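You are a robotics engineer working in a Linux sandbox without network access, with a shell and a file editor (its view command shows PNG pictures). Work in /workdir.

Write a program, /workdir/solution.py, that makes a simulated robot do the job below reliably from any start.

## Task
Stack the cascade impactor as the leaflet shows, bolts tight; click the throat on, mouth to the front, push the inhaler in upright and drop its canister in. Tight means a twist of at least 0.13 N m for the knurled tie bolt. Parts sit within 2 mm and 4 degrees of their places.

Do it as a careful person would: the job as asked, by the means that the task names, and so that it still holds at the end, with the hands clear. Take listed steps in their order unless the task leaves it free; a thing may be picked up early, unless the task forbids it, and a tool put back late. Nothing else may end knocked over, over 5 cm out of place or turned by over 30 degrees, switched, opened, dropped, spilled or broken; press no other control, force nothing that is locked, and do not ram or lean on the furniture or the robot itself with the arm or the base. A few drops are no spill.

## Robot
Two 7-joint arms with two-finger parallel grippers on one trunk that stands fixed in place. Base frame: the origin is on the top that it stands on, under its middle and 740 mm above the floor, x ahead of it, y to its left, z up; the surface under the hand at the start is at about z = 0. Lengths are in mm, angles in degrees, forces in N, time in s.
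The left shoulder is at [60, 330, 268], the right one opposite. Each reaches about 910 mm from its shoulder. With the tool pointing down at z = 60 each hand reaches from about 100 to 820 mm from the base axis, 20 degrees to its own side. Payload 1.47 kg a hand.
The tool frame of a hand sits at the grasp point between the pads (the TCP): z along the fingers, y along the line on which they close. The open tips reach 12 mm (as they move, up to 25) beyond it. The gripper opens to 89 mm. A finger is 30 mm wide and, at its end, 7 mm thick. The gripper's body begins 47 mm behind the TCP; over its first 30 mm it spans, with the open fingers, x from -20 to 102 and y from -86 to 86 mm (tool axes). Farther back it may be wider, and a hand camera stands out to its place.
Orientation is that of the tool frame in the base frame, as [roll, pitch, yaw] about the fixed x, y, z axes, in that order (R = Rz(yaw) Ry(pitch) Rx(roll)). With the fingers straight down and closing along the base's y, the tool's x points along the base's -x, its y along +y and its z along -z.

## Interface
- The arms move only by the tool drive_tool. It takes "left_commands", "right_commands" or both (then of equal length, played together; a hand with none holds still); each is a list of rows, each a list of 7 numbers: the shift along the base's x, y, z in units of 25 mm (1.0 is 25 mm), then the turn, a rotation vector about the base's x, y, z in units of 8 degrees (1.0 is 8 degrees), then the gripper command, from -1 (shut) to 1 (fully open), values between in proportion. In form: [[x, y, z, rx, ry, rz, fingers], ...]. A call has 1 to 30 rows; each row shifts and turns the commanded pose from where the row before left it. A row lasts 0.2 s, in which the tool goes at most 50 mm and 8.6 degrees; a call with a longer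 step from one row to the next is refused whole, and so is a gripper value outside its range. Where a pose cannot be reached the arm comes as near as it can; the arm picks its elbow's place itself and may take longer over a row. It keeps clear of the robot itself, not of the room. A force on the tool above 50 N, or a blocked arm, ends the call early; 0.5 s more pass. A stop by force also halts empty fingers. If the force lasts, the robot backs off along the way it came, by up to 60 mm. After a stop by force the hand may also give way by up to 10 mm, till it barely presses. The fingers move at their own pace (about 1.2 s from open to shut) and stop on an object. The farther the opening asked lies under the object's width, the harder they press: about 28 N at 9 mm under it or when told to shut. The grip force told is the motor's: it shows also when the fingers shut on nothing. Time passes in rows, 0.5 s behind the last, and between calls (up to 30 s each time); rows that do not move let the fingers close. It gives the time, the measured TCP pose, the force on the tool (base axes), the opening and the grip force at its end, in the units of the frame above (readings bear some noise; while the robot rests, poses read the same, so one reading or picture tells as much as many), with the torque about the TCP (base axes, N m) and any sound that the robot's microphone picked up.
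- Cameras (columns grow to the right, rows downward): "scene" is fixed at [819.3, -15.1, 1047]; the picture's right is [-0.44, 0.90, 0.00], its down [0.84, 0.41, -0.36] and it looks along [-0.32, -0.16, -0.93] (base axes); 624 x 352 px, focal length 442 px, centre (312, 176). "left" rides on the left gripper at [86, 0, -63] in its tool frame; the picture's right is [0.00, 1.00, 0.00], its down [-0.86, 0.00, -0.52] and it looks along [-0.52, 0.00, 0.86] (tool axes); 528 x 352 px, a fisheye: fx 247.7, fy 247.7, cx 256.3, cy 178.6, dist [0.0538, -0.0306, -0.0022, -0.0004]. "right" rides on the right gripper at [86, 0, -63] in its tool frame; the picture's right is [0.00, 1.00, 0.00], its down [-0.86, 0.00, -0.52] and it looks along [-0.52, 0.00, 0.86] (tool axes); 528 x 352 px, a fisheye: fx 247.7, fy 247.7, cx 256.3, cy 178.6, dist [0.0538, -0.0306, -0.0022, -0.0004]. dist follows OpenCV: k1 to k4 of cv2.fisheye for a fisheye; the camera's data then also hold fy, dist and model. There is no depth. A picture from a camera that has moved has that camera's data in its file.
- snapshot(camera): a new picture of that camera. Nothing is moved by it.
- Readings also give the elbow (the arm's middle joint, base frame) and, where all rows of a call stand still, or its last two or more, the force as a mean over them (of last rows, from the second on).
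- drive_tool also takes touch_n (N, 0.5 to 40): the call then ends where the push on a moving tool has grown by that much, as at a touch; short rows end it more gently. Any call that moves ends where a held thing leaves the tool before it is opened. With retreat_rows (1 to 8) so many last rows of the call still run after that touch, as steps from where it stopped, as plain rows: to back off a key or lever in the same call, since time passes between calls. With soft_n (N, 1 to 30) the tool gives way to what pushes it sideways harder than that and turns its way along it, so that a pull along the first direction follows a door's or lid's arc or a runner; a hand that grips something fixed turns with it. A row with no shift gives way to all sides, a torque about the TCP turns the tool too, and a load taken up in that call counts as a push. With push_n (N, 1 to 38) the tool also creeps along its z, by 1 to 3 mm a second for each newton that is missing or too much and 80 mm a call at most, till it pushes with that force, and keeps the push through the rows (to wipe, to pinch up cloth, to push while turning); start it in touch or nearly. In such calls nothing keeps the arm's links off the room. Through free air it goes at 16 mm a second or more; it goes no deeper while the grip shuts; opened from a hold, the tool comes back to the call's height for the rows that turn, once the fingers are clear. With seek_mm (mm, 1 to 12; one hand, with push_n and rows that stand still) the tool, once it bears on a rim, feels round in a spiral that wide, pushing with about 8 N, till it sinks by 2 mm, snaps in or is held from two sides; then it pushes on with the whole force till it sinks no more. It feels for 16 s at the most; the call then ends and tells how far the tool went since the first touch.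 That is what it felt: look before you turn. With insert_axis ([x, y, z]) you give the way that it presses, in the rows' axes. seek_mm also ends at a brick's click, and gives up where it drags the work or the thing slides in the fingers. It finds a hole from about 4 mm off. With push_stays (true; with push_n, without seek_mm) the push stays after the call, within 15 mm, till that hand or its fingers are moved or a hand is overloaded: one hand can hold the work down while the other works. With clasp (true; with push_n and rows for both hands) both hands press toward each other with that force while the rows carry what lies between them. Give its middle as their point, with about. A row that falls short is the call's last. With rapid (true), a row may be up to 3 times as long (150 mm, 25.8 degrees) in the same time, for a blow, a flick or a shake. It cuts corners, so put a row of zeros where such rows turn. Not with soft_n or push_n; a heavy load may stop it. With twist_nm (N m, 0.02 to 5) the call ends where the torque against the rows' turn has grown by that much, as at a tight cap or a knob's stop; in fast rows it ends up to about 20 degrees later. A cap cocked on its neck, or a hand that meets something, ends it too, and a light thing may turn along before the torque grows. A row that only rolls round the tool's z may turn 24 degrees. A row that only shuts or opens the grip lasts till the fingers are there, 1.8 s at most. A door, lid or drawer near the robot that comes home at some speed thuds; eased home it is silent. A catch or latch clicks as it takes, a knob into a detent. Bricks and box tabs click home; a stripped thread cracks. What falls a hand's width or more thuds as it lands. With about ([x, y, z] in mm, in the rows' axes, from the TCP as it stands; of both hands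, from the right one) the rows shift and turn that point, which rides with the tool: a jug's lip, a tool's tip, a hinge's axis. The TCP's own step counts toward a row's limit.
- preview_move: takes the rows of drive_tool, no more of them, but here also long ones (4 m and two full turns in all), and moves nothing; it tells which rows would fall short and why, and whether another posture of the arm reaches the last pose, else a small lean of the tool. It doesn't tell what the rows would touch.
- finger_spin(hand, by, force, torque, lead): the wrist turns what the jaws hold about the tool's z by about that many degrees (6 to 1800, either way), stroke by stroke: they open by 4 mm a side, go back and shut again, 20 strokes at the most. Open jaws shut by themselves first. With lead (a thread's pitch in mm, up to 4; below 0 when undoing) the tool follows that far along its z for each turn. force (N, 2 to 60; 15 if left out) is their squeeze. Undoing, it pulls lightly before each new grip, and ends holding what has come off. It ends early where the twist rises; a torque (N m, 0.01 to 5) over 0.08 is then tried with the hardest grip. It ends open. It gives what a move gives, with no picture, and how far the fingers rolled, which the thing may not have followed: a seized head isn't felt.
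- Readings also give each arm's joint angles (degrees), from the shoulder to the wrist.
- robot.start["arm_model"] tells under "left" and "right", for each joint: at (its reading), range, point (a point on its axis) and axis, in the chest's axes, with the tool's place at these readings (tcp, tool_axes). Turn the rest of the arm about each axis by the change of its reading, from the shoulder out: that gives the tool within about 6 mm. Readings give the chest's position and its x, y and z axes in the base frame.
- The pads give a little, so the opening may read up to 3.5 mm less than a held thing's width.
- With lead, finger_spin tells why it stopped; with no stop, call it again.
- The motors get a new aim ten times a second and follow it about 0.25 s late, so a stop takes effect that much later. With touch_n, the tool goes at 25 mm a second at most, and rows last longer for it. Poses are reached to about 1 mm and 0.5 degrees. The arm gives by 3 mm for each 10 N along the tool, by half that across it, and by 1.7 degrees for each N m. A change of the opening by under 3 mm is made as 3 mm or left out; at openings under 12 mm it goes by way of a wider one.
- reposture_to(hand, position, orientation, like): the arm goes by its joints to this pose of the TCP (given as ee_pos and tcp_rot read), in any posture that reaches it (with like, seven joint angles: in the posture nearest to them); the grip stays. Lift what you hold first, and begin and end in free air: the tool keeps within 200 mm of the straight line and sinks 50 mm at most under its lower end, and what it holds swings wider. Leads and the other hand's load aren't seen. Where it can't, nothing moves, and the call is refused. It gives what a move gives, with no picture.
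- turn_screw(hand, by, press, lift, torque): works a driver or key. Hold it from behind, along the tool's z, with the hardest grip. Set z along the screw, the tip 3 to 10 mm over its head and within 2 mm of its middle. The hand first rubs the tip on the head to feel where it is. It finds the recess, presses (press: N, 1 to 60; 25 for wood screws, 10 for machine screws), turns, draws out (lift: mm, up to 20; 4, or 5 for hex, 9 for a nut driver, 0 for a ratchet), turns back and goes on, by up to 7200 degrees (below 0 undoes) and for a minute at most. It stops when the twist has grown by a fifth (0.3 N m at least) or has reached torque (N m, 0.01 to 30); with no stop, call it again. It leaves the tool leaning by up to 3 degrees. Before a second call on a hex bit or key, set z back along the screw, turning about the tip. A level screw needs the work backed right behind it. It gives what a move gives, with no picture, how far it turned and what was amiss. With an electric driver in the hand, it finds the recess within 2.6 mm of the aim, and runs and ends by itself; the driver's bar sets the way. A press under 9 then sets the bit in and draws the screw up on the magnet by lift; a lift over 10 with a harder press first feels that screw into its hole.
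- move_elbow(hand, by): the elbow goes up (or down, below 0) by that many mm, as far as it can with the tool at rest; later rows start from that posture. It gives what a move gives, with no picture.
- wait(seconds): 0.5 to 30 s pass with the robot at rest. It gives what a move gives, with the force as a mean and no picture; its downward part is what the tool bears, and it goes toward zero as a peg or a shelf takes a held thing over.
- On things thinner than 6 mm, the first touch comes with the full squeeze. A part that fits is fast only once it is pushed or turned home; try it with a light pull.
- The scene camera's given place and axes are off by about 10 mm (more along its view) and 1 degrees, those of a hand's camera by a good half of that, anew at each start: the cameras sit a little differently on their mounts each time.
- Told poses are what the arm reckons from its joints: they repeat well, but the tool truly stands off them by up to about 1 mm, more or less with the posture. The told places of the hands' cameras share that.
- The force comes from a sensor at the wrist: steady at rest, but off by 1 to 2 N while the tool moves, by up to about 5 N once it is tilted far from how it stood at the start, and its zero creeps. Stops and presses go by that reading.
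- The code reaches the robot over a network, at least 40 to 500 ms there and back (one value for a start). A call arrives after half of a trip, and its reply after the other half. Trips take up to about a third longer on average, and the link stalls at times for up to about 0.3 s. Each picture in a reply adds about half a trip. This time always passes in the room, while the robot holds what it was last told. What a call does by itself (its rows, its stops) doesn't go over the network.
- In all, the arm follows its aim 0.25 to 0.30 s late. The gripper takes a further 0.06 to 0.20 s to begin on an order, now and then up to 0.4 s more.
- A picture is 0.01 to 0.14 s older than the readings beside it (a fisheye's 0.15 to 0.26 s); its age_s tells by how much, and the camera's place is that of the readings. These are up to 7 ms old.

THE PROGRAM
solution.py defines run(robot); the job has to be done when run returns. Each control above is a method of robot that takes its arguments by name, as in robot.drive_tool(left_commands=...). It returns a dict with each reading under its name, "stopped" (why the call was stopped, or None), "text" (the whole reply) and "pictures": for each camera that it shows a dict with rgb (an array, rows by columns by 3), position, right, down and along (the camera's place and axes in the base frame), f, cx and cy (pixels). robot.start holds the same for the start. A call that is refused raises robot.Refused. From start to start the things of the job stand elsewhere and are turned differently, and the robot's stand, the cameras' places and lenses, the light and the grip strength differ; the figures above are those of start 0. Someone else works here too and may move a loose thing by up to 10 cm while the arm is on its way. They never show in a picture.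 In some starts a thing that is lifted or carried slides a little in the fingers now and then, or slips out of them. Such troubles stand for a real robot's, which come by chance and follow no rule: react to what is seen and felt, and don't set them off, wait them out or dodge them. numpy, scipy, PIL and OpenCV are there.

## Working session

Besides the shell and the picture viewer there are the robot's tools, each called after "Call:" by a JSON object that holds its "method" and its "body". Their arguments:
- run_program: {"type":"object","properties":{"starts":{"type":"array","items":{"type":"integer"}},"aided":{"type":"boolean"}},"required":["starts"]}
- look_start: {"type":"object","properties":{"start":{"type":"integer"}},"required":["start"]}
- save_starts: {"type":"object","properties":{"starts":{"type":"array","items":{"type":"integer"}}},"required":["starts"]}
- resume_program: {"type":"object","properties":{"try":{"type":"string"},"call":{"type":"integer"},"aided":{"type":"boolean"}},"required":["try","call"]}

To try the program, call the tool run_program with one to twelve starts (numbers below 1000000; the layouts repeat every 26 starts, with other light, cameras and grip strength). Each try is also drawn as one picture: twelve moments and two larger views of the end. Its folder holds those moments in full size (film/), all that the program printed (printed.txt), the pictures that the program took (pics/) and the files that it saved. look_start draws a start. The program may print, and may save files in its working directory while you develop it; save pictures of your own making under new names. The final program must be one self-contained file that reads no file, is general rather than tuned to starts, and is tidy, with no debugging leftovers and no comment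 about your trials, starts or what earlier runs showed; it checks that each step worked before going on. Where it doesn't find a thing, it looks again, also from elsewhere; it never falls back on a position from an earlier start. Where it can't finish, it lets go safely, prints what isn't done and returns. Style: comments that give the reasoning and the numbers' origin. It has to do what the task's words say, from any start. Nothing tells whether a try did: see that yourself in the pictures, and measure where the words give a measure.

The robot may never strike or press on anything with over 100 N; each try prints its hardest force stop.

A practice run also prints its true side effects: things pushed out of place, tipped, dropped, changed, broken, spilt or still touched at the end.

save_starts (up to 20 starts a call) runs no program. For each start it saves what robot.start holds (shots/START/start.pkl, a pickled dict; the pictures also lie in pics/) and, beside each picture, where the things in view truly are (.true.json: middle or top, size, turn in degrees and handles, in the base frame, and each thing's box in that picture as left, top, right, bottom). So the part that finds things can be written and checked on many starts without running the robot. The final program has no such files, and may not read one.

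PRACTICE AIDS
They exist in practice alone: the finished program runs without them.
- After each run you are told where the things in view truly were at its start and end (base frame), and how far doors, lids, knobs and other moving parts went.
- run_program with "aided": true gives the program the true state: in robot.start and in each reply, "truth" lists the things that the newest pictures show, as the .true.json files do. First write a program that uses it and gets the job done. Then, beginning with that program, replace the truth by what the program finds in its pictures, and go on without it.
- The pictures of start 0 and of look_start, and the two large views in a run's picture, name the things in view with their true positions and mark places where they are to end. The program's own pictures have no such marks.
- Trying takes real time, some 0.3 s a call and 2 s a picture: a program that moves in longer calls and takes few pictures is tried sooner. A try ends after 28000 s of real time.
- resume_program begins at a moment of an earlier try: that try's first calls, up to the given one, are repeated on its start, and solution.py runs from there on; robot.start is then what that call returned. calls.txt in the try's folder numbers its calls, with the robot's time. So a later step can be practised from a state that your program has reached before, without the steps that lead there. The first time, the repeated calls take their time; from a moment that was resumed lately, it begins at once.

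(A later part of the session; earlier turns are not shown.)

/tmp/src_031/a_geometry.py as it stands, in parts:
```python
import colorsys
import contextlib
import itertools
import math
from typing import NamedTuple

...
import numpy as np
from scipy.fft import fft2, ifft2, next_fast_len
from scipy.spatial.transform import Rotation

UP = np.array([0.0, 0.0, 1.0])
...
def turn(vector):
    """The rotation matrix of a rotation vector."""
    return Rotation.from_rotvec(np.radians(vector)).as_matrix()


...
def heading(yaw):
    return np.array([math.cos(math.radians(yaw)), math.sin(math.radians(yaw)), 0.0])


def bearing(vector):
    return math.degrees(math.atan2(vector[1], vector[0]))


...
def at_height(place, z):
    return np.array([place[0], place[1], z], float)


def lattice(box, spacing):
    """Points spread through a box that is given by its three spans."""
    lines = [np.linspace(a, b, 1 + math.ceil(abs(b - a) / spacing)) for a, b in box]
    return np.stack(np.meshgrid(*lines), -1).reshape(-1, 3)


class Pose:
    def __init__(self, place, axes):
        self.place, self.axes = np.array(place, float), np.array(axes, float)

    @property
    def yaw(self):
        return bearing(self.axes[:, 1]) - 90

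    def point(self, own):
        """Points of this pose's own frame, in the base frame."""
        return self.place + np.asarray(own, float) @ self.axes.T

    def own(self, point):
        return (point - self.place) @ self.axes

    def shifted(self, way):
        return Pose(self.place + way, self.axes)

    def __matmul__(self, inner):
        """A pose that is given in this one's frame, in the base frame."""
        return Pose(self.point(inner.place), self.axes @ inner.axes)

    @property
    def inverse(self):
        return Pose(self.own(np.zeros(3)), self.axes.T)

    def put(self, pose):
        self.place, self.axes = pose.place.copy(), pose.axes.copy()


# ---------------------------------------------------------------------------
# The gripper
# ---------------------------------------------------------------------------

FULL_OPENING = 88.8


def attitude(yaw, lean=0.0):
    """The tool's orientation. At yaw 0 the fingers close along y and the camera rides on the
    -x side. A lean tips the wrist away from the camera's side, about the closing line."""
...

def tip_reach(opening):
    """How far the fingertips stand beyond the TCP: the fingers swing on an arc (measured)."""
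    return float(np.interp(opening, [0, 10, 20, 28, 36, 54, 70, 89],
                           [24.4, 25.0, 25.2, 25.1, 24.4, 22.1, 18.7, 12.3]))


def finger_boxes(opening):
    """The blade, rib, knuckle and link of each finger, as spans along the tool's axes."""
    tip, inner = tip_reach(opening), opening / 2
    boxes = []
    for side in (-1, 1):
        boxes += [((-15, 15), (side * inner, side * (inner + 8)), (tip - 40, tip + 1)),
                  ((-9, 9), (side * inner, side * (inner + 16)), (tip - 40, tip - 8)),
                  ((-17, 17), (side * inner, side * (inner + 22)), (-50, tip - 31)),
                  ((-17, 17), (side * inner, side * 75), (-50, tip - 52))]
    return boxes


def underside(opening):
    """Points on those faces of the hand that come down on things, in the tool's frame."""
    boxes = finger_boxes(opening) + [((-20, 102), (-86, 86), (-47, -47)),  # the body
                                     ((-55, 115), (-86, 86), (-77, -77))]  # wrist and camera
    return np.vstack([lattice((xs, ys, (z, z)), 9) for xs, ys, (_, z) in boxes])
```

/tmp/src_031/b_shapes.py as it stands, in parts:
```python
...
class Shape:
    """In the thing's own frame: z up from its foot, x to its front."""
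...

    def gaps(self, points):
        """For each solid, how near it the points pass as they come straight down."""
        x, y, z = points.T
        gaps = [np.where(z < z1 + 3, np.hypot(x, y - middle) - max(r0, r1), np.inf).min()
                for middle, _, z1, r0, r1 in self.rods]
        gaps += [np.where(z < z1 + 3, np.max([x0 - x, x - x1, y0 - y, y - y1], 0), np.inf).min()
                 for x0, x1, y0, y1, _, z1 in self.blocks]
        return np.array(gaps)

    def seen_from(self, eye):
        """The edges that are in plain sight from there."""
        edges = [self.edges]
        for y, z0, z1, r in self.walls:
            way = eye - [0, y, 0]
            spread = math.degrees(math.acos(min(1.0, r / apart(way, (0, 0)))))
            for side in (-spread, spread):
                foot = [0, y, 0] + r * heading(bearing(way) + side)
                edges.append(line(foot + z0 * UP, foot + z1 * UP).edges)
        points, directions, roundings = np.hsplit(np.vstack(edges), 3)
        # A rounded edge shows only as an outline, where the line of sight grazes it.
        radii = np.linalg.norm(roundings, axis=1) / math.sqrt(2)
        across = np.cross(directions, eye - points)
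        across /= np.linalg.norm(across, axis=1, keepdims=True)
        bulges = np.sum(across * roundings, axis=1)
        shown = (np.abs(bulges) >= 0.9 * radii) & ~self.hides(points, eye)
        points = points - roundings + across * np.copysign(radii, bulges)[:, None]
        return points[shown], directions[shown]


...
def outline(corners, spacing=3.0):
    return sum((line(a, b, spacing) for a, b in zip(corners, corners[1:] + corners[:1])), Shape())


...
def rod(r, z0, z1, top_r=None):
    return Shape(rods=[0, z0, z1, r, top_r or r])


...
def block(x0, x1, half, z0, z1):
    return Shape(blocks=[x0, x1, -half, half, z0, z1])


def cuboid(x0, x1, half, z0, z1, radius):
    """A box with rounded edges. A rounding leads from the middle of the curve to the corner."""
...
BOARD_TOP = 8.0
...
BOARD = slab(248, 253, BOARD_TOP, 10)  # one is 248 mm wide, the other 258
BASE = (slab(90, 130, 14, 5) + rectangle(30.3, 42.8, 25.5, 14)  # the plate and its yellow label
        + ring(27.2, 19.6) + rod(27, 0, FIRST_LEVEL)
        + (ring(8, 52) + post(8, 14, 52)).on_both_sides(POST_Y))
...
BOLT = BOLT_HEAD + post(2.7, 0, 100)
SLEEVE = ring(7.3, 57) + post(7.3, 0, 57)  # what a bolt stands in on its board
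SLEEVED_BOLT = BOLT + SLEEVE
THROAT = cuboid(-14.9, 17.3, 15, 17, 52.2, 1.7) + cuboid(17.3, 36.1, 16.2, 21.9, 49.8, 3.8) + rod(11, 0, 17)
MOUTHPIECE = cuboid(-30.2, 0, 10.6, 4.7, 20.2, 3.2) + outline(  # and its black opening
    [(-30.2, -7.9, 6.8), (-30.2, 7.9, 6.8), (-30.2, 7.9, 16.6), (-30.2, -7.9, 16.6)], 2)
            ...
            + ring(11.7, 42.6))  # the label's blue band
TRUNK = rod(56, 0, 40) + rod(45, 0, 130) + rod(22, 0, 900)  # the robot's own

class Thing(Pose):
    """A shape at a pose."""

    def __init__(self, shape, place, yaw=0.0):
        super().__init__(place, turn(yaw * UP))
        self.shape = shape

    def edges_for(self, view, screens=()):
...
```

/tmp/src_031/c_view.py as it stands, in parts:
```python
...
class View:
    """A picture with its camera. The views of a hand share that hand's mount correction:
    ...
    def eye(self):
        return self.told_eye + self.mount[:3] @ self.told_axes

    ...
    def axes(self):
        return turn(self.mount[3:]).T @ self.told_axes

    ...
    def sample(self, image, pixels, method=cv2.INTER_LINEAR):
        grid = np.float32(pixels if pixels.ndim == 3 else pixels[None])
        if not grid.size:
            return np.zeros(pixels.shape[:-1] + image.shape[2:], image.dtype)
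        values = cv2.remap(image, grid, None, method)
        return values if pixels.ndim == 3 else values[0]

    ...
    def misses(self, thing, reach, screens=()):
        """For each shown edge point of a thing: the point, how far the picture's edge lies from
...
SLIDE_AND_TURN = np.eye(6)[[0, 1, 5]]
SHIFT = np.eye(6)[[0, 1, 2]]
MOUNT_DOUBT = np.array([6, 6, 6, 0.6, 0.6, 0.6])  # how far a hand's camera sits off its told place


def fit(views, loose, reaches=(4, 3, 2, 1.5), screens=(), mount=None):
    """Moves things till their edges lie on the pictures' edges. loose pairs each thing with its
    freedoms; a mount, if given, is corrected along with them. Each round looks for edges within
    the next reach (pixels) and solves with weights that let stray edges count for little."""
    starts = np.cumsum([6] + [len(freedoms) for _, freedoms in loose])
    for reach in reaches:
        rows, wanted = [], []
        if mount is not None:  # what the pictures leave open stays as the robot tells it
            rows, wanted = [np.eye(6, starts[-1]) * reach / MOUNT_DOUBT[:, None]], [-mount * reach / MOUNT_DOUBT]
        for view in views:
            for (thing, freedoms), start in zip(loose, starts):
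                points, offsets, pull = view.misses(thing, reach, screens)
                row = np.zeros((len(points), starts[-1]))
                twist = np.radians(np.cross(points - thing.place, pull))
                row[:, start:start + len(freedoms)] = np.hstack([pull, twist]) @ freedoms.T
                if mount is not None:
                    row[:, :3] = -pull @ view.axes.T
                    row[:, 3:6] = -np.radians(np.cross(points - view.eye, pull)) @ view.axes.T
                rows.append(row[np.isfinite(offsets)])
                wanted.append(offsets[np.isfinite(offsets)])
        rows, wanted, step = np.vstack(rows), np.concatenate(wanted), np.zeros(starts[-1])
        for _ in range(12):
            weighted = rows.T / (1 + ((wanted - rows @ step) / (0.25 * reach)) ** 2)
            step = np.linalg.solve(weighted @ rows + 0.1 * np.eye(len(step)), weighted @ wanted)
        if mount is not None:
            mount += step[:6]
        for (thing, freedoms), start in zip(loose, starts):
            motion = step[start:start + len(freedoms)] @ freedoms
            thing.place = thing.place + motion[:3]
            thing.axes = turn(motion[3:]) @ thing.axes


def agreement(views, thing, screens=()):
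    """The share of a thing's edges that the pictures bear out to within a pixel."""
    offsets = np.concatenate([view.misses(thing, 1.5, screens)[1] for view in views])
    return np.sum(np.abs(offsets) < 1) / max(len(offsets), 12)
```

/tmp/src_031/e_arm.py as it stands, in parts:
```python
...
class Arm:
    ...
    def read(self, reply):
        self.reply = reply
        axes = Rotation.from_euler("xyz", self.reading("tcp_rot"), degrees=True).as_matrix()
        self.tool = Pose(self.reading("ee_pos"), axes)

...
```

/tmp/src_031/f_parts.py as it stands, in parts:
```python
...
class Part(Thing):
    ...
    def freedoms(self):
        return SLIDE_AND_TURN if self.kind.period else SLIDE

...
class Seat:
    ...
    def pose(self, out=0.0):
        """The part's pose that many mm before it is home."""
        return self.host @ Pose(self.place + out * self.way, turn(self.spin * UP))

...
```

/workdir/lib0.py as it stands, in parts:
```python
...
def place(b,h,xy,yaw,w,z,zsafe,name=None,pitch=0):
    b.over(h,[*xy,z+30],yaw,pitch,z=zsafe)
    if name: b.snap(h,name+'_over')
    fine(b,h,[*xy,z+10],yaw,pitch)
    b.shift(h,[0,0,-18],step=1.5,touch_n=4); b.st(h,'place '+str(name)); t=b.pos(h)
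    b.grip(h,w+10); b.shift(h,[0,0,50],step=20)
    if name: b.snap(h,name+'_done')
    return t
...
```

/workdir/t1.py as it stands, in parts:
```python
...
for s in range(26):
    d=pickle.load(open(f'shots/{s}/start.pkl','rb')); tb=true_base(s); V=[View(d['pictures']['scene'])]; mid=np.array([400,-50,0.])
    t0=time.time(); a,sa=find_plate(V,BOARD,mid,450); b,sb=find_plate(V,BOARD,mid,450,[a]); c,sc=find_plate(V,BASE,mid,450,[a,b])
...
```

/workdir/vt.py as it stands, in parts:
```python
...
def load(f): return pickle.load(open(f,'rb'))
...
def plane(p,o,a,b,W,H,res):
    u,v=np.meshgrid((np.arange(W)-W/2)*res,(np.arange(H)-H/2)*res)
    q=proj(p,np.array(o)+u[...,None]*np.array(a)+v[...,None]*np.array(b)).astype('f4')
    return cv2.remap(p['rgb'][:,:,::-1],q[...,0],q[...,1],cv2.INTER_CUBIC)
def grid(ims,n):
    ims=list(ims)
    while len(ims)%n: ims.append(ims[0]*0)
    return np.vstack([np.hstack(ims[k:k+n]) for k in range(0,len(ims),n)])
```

View /workdir/v/a.png

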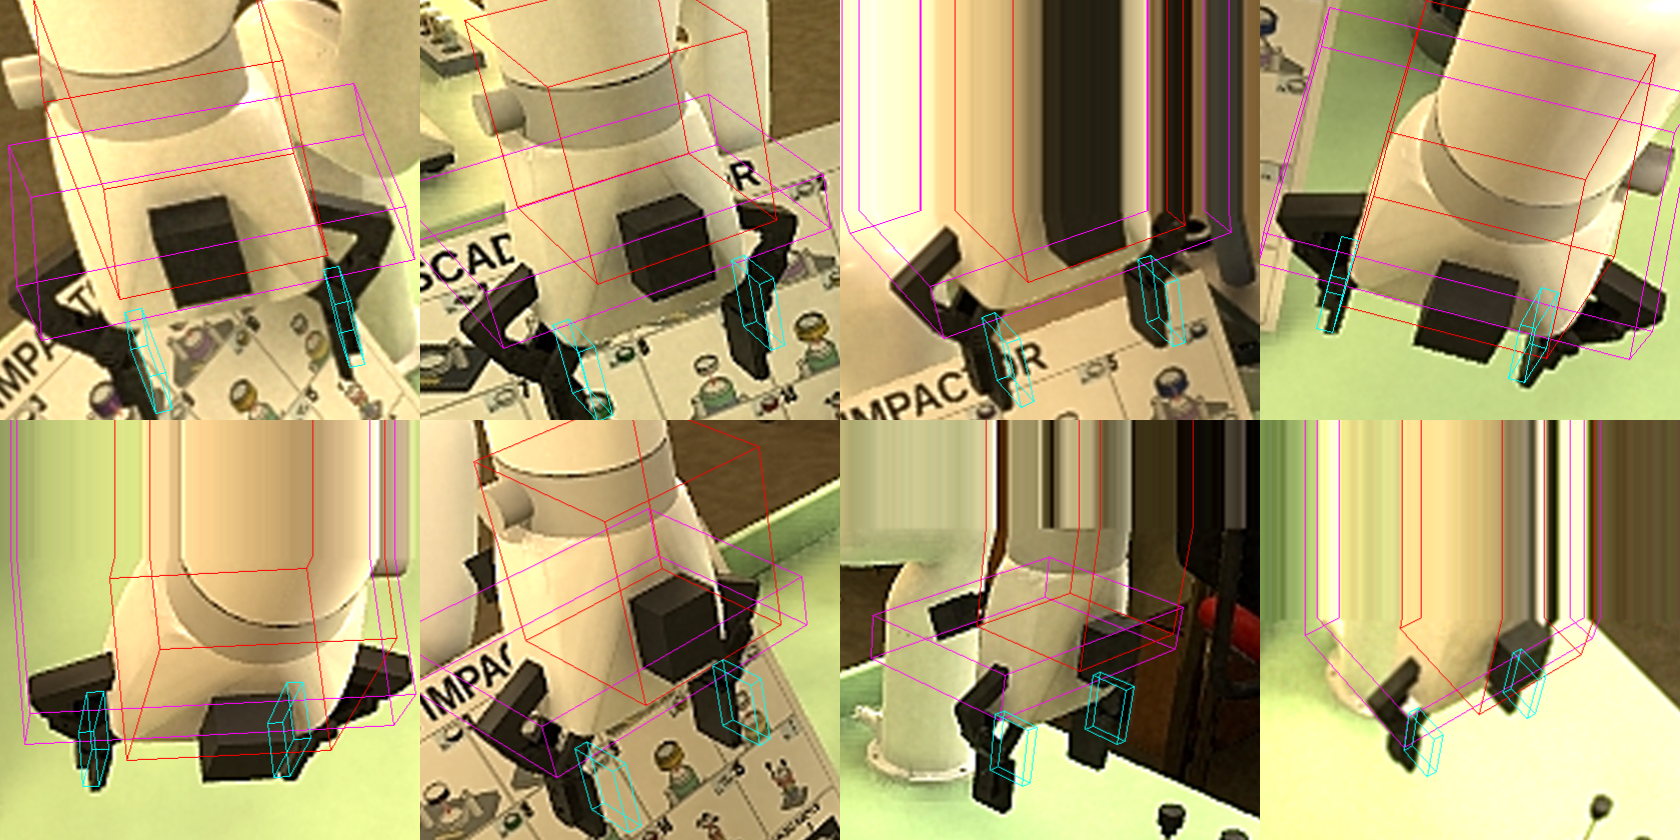

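```bash
cd /workdir; cp -r src /tmp/src_033; cp dev.py dv.py /tmp/src_033/
python3 - <<'E'
import re
p='src/a_geometry.py'; s=open(p).read()
s=s.replace("import contextlib\nimport itertools\n","import contextlib\nimport functools\nimport itertools\n")
s=s.replace("from scipy.fft import fft2, ifft2, next_fast_len\n","from scipy.ndimage import maximum_filter1d\n")
s=s.replace('''        return bearing(self.axes[:, 1]) - 90

''','''        return bearing(self.axes[:, 1]) - 90

    @property
    def tilt(self):
        return math.degrees(math.acos(np.clip(self.axes[2, 2], -1, 1)))

''')
s=s.replace('''        self.place, self.axes = pose.place.copy(), pose.axes.copy()

''','''        self.place, self.axes = pose.place.copy(), pose.axes.copy()


def upright(place, yaw=0.0):
    return Pose(place, turn(yaw * UP))

''')
s=s.replace('''FULL_OPENING = 88.8

''','''FULL_OPENING = 88.8
# The camera's side of the hand stands out, so it leans much farther the other way.
LEAST_LEAN, MOST_LEAN = -40, 70

''')
s=s.replace('''def tip_reach(opening):''','''def lean_of(axes):
    return math.degrees(math.atan2(axes[2, 0], -axes[2, 2]))


def tip_reach(opening):''')
s=s.replace("side * 75), (-50, tip - 52))]","side * 78), (-77, tip - 52))]")
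s=s[:s.index("def underside")]+'''@functools.cache
def hand_hull(opening):
    """Points that fill the hand, in the tool's frame; its back was measured in scene pictures."""
    front = [((-20, 20), (-60, 60), (-77, -47)), ((20, 102), (-20, 20), (-90, -47))]  # and camera
    back = [((-42, 42), (-60, 60), (-150, -77)), ((-48, 48), (-70, 70), (-210, -150))]
    wrist = ((-95, 95), (-95, 95), (-290, -210))
    return np.vstack([lattice(box, 10) for box in finger_boxes(opening)] + [lattice(wrist, 32)]
                     + [lattice(box, 15) for box in front] + [lattice(box, 22) for box in back])

'''
open(p,'w').write(s)

p='src/b_shapes.py'; s=open(p).read()
a=s.index("    def gaps(self"); b=s.index("    def seen_from")
s=s[:a]+'''    def solids(self):
        """The corners of each solid."""
        circle = np.array([heading(angle) for angle in range(0, 360, 15)])
        return ([np.vstack([r0 * circle + [0, y, z0], r1 * circle + [0, y, z1]])
                 for y, z0, z1, r0, r1 in self.rods]
                + [np.array([*itertools.product(*box.reshape(3, 2))]) for box in self.blocks])

    @property
    def corners(self):
        return np.vstack(self.solids())

    @property
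    def middle(self):
        return (self.corners.min(axis=0) + self.corners.max(axis=0)) / 2

'''+s[b:]
s=s.replace('''    @property
    def top(self):
        return max([*self.rods[:, 2], *self.blocks[:, 5]])
''','''    @property
    def top(self):
        return max([*self.rods[:, 2], *self.blocks[:, 5]])

    @property
    def body(self):
        return Shape(rods=self.rods, blocks=self.blocks)
''')
s=s.replace('''SLEEVED_BOLT = BOLT + SLEEVE
THROAT = cuboid(-14.9, 17.3, 15, 17, 52.2, 1.7) + cuboid(17.3, 36.1, 16.2, 21.9, 49.8, 3.8) + rod(11, 0, 17)
''','''THROAT = (cuboid(-14.9, 17.3, 15, 17, 52.2, 1.7) + rod(9, 4, 17)
          + cuboid(17.3, 36.1, 16.2, 21.9, 49.8, 3.8))  # the mouth
SOCKET = rod(13.5, 0, 17)  # what the throat stands in on its board
''')
s=s.replace('''TRUNK = rod(56''','''LEAFLET = sum((block(-200, -step, 212, 0, 1.73 * (step + 14)) for step in range(0, 154, 14)),
              Shape())  # it leans back from its foot, at 60 degrees
TRUNK = rod(56''')
s=s.replace('''    def __init__(self, shape, place, yaw=0.0):
        super().__init__(place, turn(yaw * UP))
        self.shape = shape
''','''    def __init__(self, shape, pose):
        super().__init__(pose.place, pose.axes)
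        self.shape = shape

    @property
    def middle(self):
        return self.point(self.shape.middle)

    @property
    def corners(self):
        return self.point(self.shape.corners)

    @property
    def top(self):
        return self.corners[:, 2].max()
''')
s+='''

class Relief:
    """How high some things stand over each square millimetre round the robot."""

    HALF = 1200

    def __init__(self, things):
        solids = [thing.point(corners) for thing in things for corners in thing.shape.solids()]
        self.outlines = sorted(((corners[:, 2].max(), cv2.convexHull(self.cells(corners)))
                                for corners in solids), key=lambda outline: outline[0])
        self.maps = {}

    def cells(self, points):
        return np.int32(points[..., :2] + self.HALF + 0.5)

    def heights(self, points, margin=0):
        """The greatest height within that margin of each point."""
        if margin not in self.maps:
            self.maps[margin] = np.zeros((2 * self.HALF, 2 * self.HALF), np.float32)
            for top, corners in self.outlines:
                cv2.fillConvexPoly(self.maps[margin], corners, top)
                cv2.polylines(self.maps[margin], [corners], True, top, 2 * margin + 1)
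        cells = self.cells(points)
        return self.maps[margin][cells[..., 1], cells[..., 0]]

    def headroom(self, points, margin=0):
        """How far the points could come straight down."""
        return float(np.min(points[:, 2] - self.heights(points, margin)))

    def crowding(self, points):
        """A cost for points that come down close by things, and a great one for each that hits."""
        cost = 0
        for margin, toll in ((7, 2), (5, 7), (3, 16), (1, 39)):
            points = points[points[:, 2] < self.heights(points, margin) + 1]
            if not len(points):
                return cost
            cost += toll
        return cost + 150 * np.sum(points[:, 2] < self.heights(points) + 1)

'''
open(p,'w').write(s)

p='src/c_view.py'; s=open(p).read()
a=s.index("SHIFT = np.eye(6)[[0, 1, 2]]")
s=s[:a]+'''SHIFT = np.eye(6)[[0, 1, 2]]
FREE = np.eye(6)
MOUNT_DOUBT = np.array([6, 6, 6, 0.6, 0.6, 0.6])  # how far a hand's camera sits off its told place


def fit(views, thing, freedoms, reaches=(6, 4, 2, 1.5), screens=()):
    """Moves a thing till its edges lie on the pictures' edges. Returns how well they then do."""
    fit_together([(views, thing)], freedoms, reaches, screens)
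    return agreement(views, thing, screens)


def fit_together(scenes, freedoms, reaches, screens=(), mount=None):
    """Fits several things, each to its own views; a mount, if given, is corrected along with
    them. Each round looks for edges within the next reach (pixels) and solves with weights that
    let stray edges count for little."""
    starts = 6 + len(freedoms) * np.arange(len(scenes) + 1)
    for reach in reaches:
        rows, wanted = [], []
        if mount is not None:  # what the pictures leave open stays as the robot tells it
            rows.append(np.eye(6, starts[-1]) * reach / MOUNT_DOUBT[:, None])
            wanted.append(-mount * reach / MOUNT_DOUBT)
        for (views, thing), start in zip(scenes, starts):
            for view in views:
                points, offsets, pull = view.misses(thing, reach, screens)
                row = np.zeros((len(points), starts[-1]))
                twist = np.radians(np.cross(points - thing.place, pull))
                row[:, start:start + len(freedoms)] = np.hstack([pull, twist]) @ freedoms.T
                if mount is not None:
                    row[:, :3] = -pull @ view.axes.T
                    row[:, 3:6] = -np.radians(np.cross(points - view.eye, pull)) @ view.axes.T
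                rows.append(row[np.isfinite(offsets)])
                wanted.append(offsets[np.isfinite(offsets)])
        rows, wanted, step = np.vstack(rows), np.concatenate(wanted), np.zeros(starts[-1])
        for _ in range(12):
            weighted = rows.T / (1 + ((wanted - rows @ step) / (0.25 * reach)) ** 2)
            step = np.linalg.solve(weighted @ rows + 0.1 * np.eye(len(step)), weighted @ wanted)
        if mount is not None:
            mount += step[:6]
        for (_, thing), start in zip(scenes, starts):
            motion = step[start:start + len(freedoms)] @ freedoms
            thing.place = thing.place + motion[:3]
            thing.axes = turn(motion[3:]) @ thing.axes


def borne_out(views, thing, screens=()):
    """For each shown edge point of a thing, whether its picture has an edge within a pixel."""
    return np.abs(np.concatenate([view.misses(thing, 1.5, screens)[1] for view in views])) < 1


def agreement(views, thing, screens=()):
    """The share of a thing's edges that the pictures bear out."""
    borne = borne_out(views, thing, screens)
    return borne.sum() / max(len(borne), 12)

'''
open(p,'w').write(s)
E
cat > /tmp/d_head.py <<'E'

# ---------------------------------------------------------------------------
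# Finding things
# ---------------------------------------------------------------------------

class Map:
    """A square of the table as seen from above; rows run along y, columns along x."""

    def __init__(self, middle, radius, border, cell):
        span = np.arange(-radius - border, radius + border, cell)
        self.xy = np.stack(np.meshgrid(middle[0] + span, middle[1] + span), -1)
        self.cell, self.inside = cell, self.near(middle, radius)

    def near(self, place, radius):
        return np.linalg.norm(self.xy - place[:2], axis=2) < radius

    def paint(self, view, image, z):
        """A picture laid onto the level plane at z, and where it shows that plane."""
        pixels = view.pixels(np.dstack([self.xy, np.full(self.xy.shape[:2], z)]))
        return view.sample(image, pixels), np.float32(view.sample(view.clear, pixels) > 0)


def mean_under(image, stencil):
    return cv2.filter2D(image, -1, np.float32(stencil / np.abs(stencil).sum()),
                        borderType=cv2.BORDER_CONSTANT)


class Ground(Map):
    """The colours round a place, by which the large things are found roughly: the boards and the
    base are dark, the base's label is yellow, and the leaflet is pale but not the table's hue."""

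    def __init__(self, views, middle, radius):
        super().__init__(middle, radius, 240, 4)
        sums = seen = 0
        for view in views:
            rgb, shown = self.paint(view, view.rgb, BOARD_TOP)
            red, green, blue = cv2.split(rgb + 8)
            dimness = np.log(np.percentile(view.rgb[..., 1], 85) / green)
            pale = np.clip((0.7 - dimness) / 0.25, -1, 1)  # a board is a third as bright
            yellowness = np.minimum(red / 1.15, green) / blue * (red > green)
            redness = np.log(red / green)
            redness -= np.percentile(redness[pale * shown > 0.5], 15)
            paper = np.minimum((redness - 0.14) / 0.05, (1.1 - dimness) / 0.2)
            sums += shown * np.array([pale, np.clip(2 * (yellowness - 1.6), 0, 1),
                                      np.clip(paper, -1, 1)])
            seen += shown
        self.pale, self.yellow, self.paper = sums / np.maximum(seen, 1)

    def rate(self, shape, ahead, aside):
        """How well a shape fits at each place, up to 1: the strips on either side of its outline
        are compared. `ahead` and `aside` are the places of a stencil's cells in its frame."""
        _, depth, _, width, _, _ = shape.blocks[0]
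        if shape is LEAFLET:  # only its foot lies on the table
            outside = np.maximum(ahead, aside - width)
            return mean_under(self.paper, -np.sign(outside) * (outside < 24) * (ahead > -24))
        outside = np.maximum(np.abs(ahead) - depth, aside - width)
        scores = mean_under(self.pale, np.sign(outside) * (np.abs(outside) < 14))
        if shape is BASE:
            label = (np.abs(ahead - 36.5) < 6) & (aside < 25)
            return 0.7 * scores + 0.5 * mean_under(self.yellow, label)
        return scores

    def find(self, shape, others=()):
        """The likeliest place of a shape away from the others, as a thing, and its score."""
        allowed = np.all([self.inside] + [~self.near(other.place, 170) for other in others], axis=0)
        span = np.arange(-240, 241, self.cell)
        x, y = np.meshgrid(span, span)
        found = []
        for yaw in np.arange(-180, 180, 6) if shape is BASE else np.arange(-45, 45, 3):
            cos, sin, _ = heading(yaw)
            scores = self.rate(shape, x * cos + y * sin, np.abs(y * cos - x * sin)) * allowed
            cell = np.unravel_index(scores.argmax(), scores.shape)
            found.append((Thing(shape, upright(at_height(self.xy[cell], 0), yaw)), scores[cell]))
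        return max(found, key=lambda candidate: candidate[1])

E
cp /tmp/d_head.py /tmp/d.py
cat src/a_geometry.py src/b_shapes.py src/c_view.py /tmp/d.py > /tmp/c1.py
cat > t27.py <<'E'
exec(open('/tmp/c1.py').read())
import vt,json,pickle,time
np.set_printoptions(precision=2,suppress=True)
ims=[]
for s in range(26):
    st=pickle.load(open(f'shots/{s}/start.pkl','rb')); v=View(st['pictures']['scene']); t0=time.time()
    G=Ground([v],np.array([400,-50,0]),450); P=[]; S=[]
    for sh in (BOARD,BOARD,BASE):
        p,sc=G.find(sh,P); P.append(p); S.append(sc)
    L,sc=G.find(LEAFLET,P)
    T=[t for c in ('scene','left','right') for t in json.load(open(f'shots/{s}/pics/000_{c}.true.json'))['things'] if 'leaflet' in t['name']]
    tr=(at_height(T[0]['centre'],0)+96*heading(T[0]['yaw']-90),T[0]['yaw']-90) if T else ''
    print(s,np.array(S),round(sc,2),L.place[:2],round(L.yaw),tr,round(time.time()-t0,1))
    f=heading(L.yaw); a=heading(L.yaw+90); up=-0.5*f+0.866*UP
    o=L.place+140*up
    im=vt.plane(st['pictures']['scene'],o,a,-up,330,225,1.35).astype('f4')
    g=np.percentile(im.reshape(-1,3),70,axis=0); im=np.clip(im/g*215,0,255).astype('u1')
    h=cv2.cvtColor(im,cv2.COLOR_BGR2HSV).astype('f4'); h[...,1]=np.clip(h[...,1]*1.8,0,255); im=cv2.cvtColor(h.astype('u1'),cv2.COLOR_HSV2BGR)
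    cv2.putText(im,str(s),(3,14),0,.5,(0,0,255),2); ims.append(im)
cv2.imwrite('v/a.png',vt.grid(ims,5))
E
python3 t27.py
```

```text
0 [0.76 0.74 1.02] 0.85 [ 334. -388.] 0  1.5
1 [0.88 0.81 1.02] 0.73 [ 366. -280.] -3  1.3
2 [0.75 0.74 1.04] 0.76 [ 334. -384.] -3  1.3
3 [0.91 0.66 1.05] 0.89 [ 318. -324.] 0  1.7
4 [0.69 0.67 0.91] 0.91 [ 354. -372.] 0  1.7
5 [0.78 0.67 1.02] 0.79 [ 358. -308.] -6  1.6
6 [0.74 0.57 0.8 ] 0.4 [ 446. -452.] 42  1.6
7 [0.66 0.59 0.78] 0.85 [ 362. -400.] -3  1.8
8 [0.89 0.74 0.91] 0.58 [ 350. -376.] -3  1.7
9 [0.91 0.7  1.01] 0.74 [ 354. -292.] 0  1.7
10 [0.78 0.75 1.02] 0.89 [ 378. -268.] 0  1.4
11 [0.75 0.65 0.83] 0.84 [ 406. -432.] 36  1.4
12 [0.83 0.7  1.03] 0.83 [ 346. -292.] 6  1.4
13 [0.73 0.73 1.  ] 0.8 [ 358. -280.] 3  1.3
14 [0.76 0.65 0.95] 0.8 [ 346. -396.] -3  1.5
15 [0.7  0.66 0.99] 0.91 [ 306. -324.] 0  1.3
16 [0.84 0.72 1.01] 0.81 [ 354. -272.] -6  1.6
17 [0.79 0.65 0.86] 0.84 [ 346. -296.] -6  1.4
18 [0.78 0.58 0.87] 0.82 [ 354. -292.] 6  1.6
19 [0.8  0.69 0.99] 0.79 [ 386. -412.] -3  1.7
20 [0.66 0.66 0.94] 0.84 [ 386. -312.] 6  1.8
21 [0.81 0.71 1.06] 0.89 [ 286. -368.] 0  1.6
22 [0.83 0.64 0.97] 0.8 [ 350. -376.] 0  1.4
23 [0.71 0.65 1.  ] 0.83 [ 366. -252.] 6  1.2
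24 [0.75 0.71 1.  ] 0.76 [ 334. -324.] 6  1.2
25 [0.76 0.6  0.89] 0.78 [ 326. -340.] 6  1.2
```

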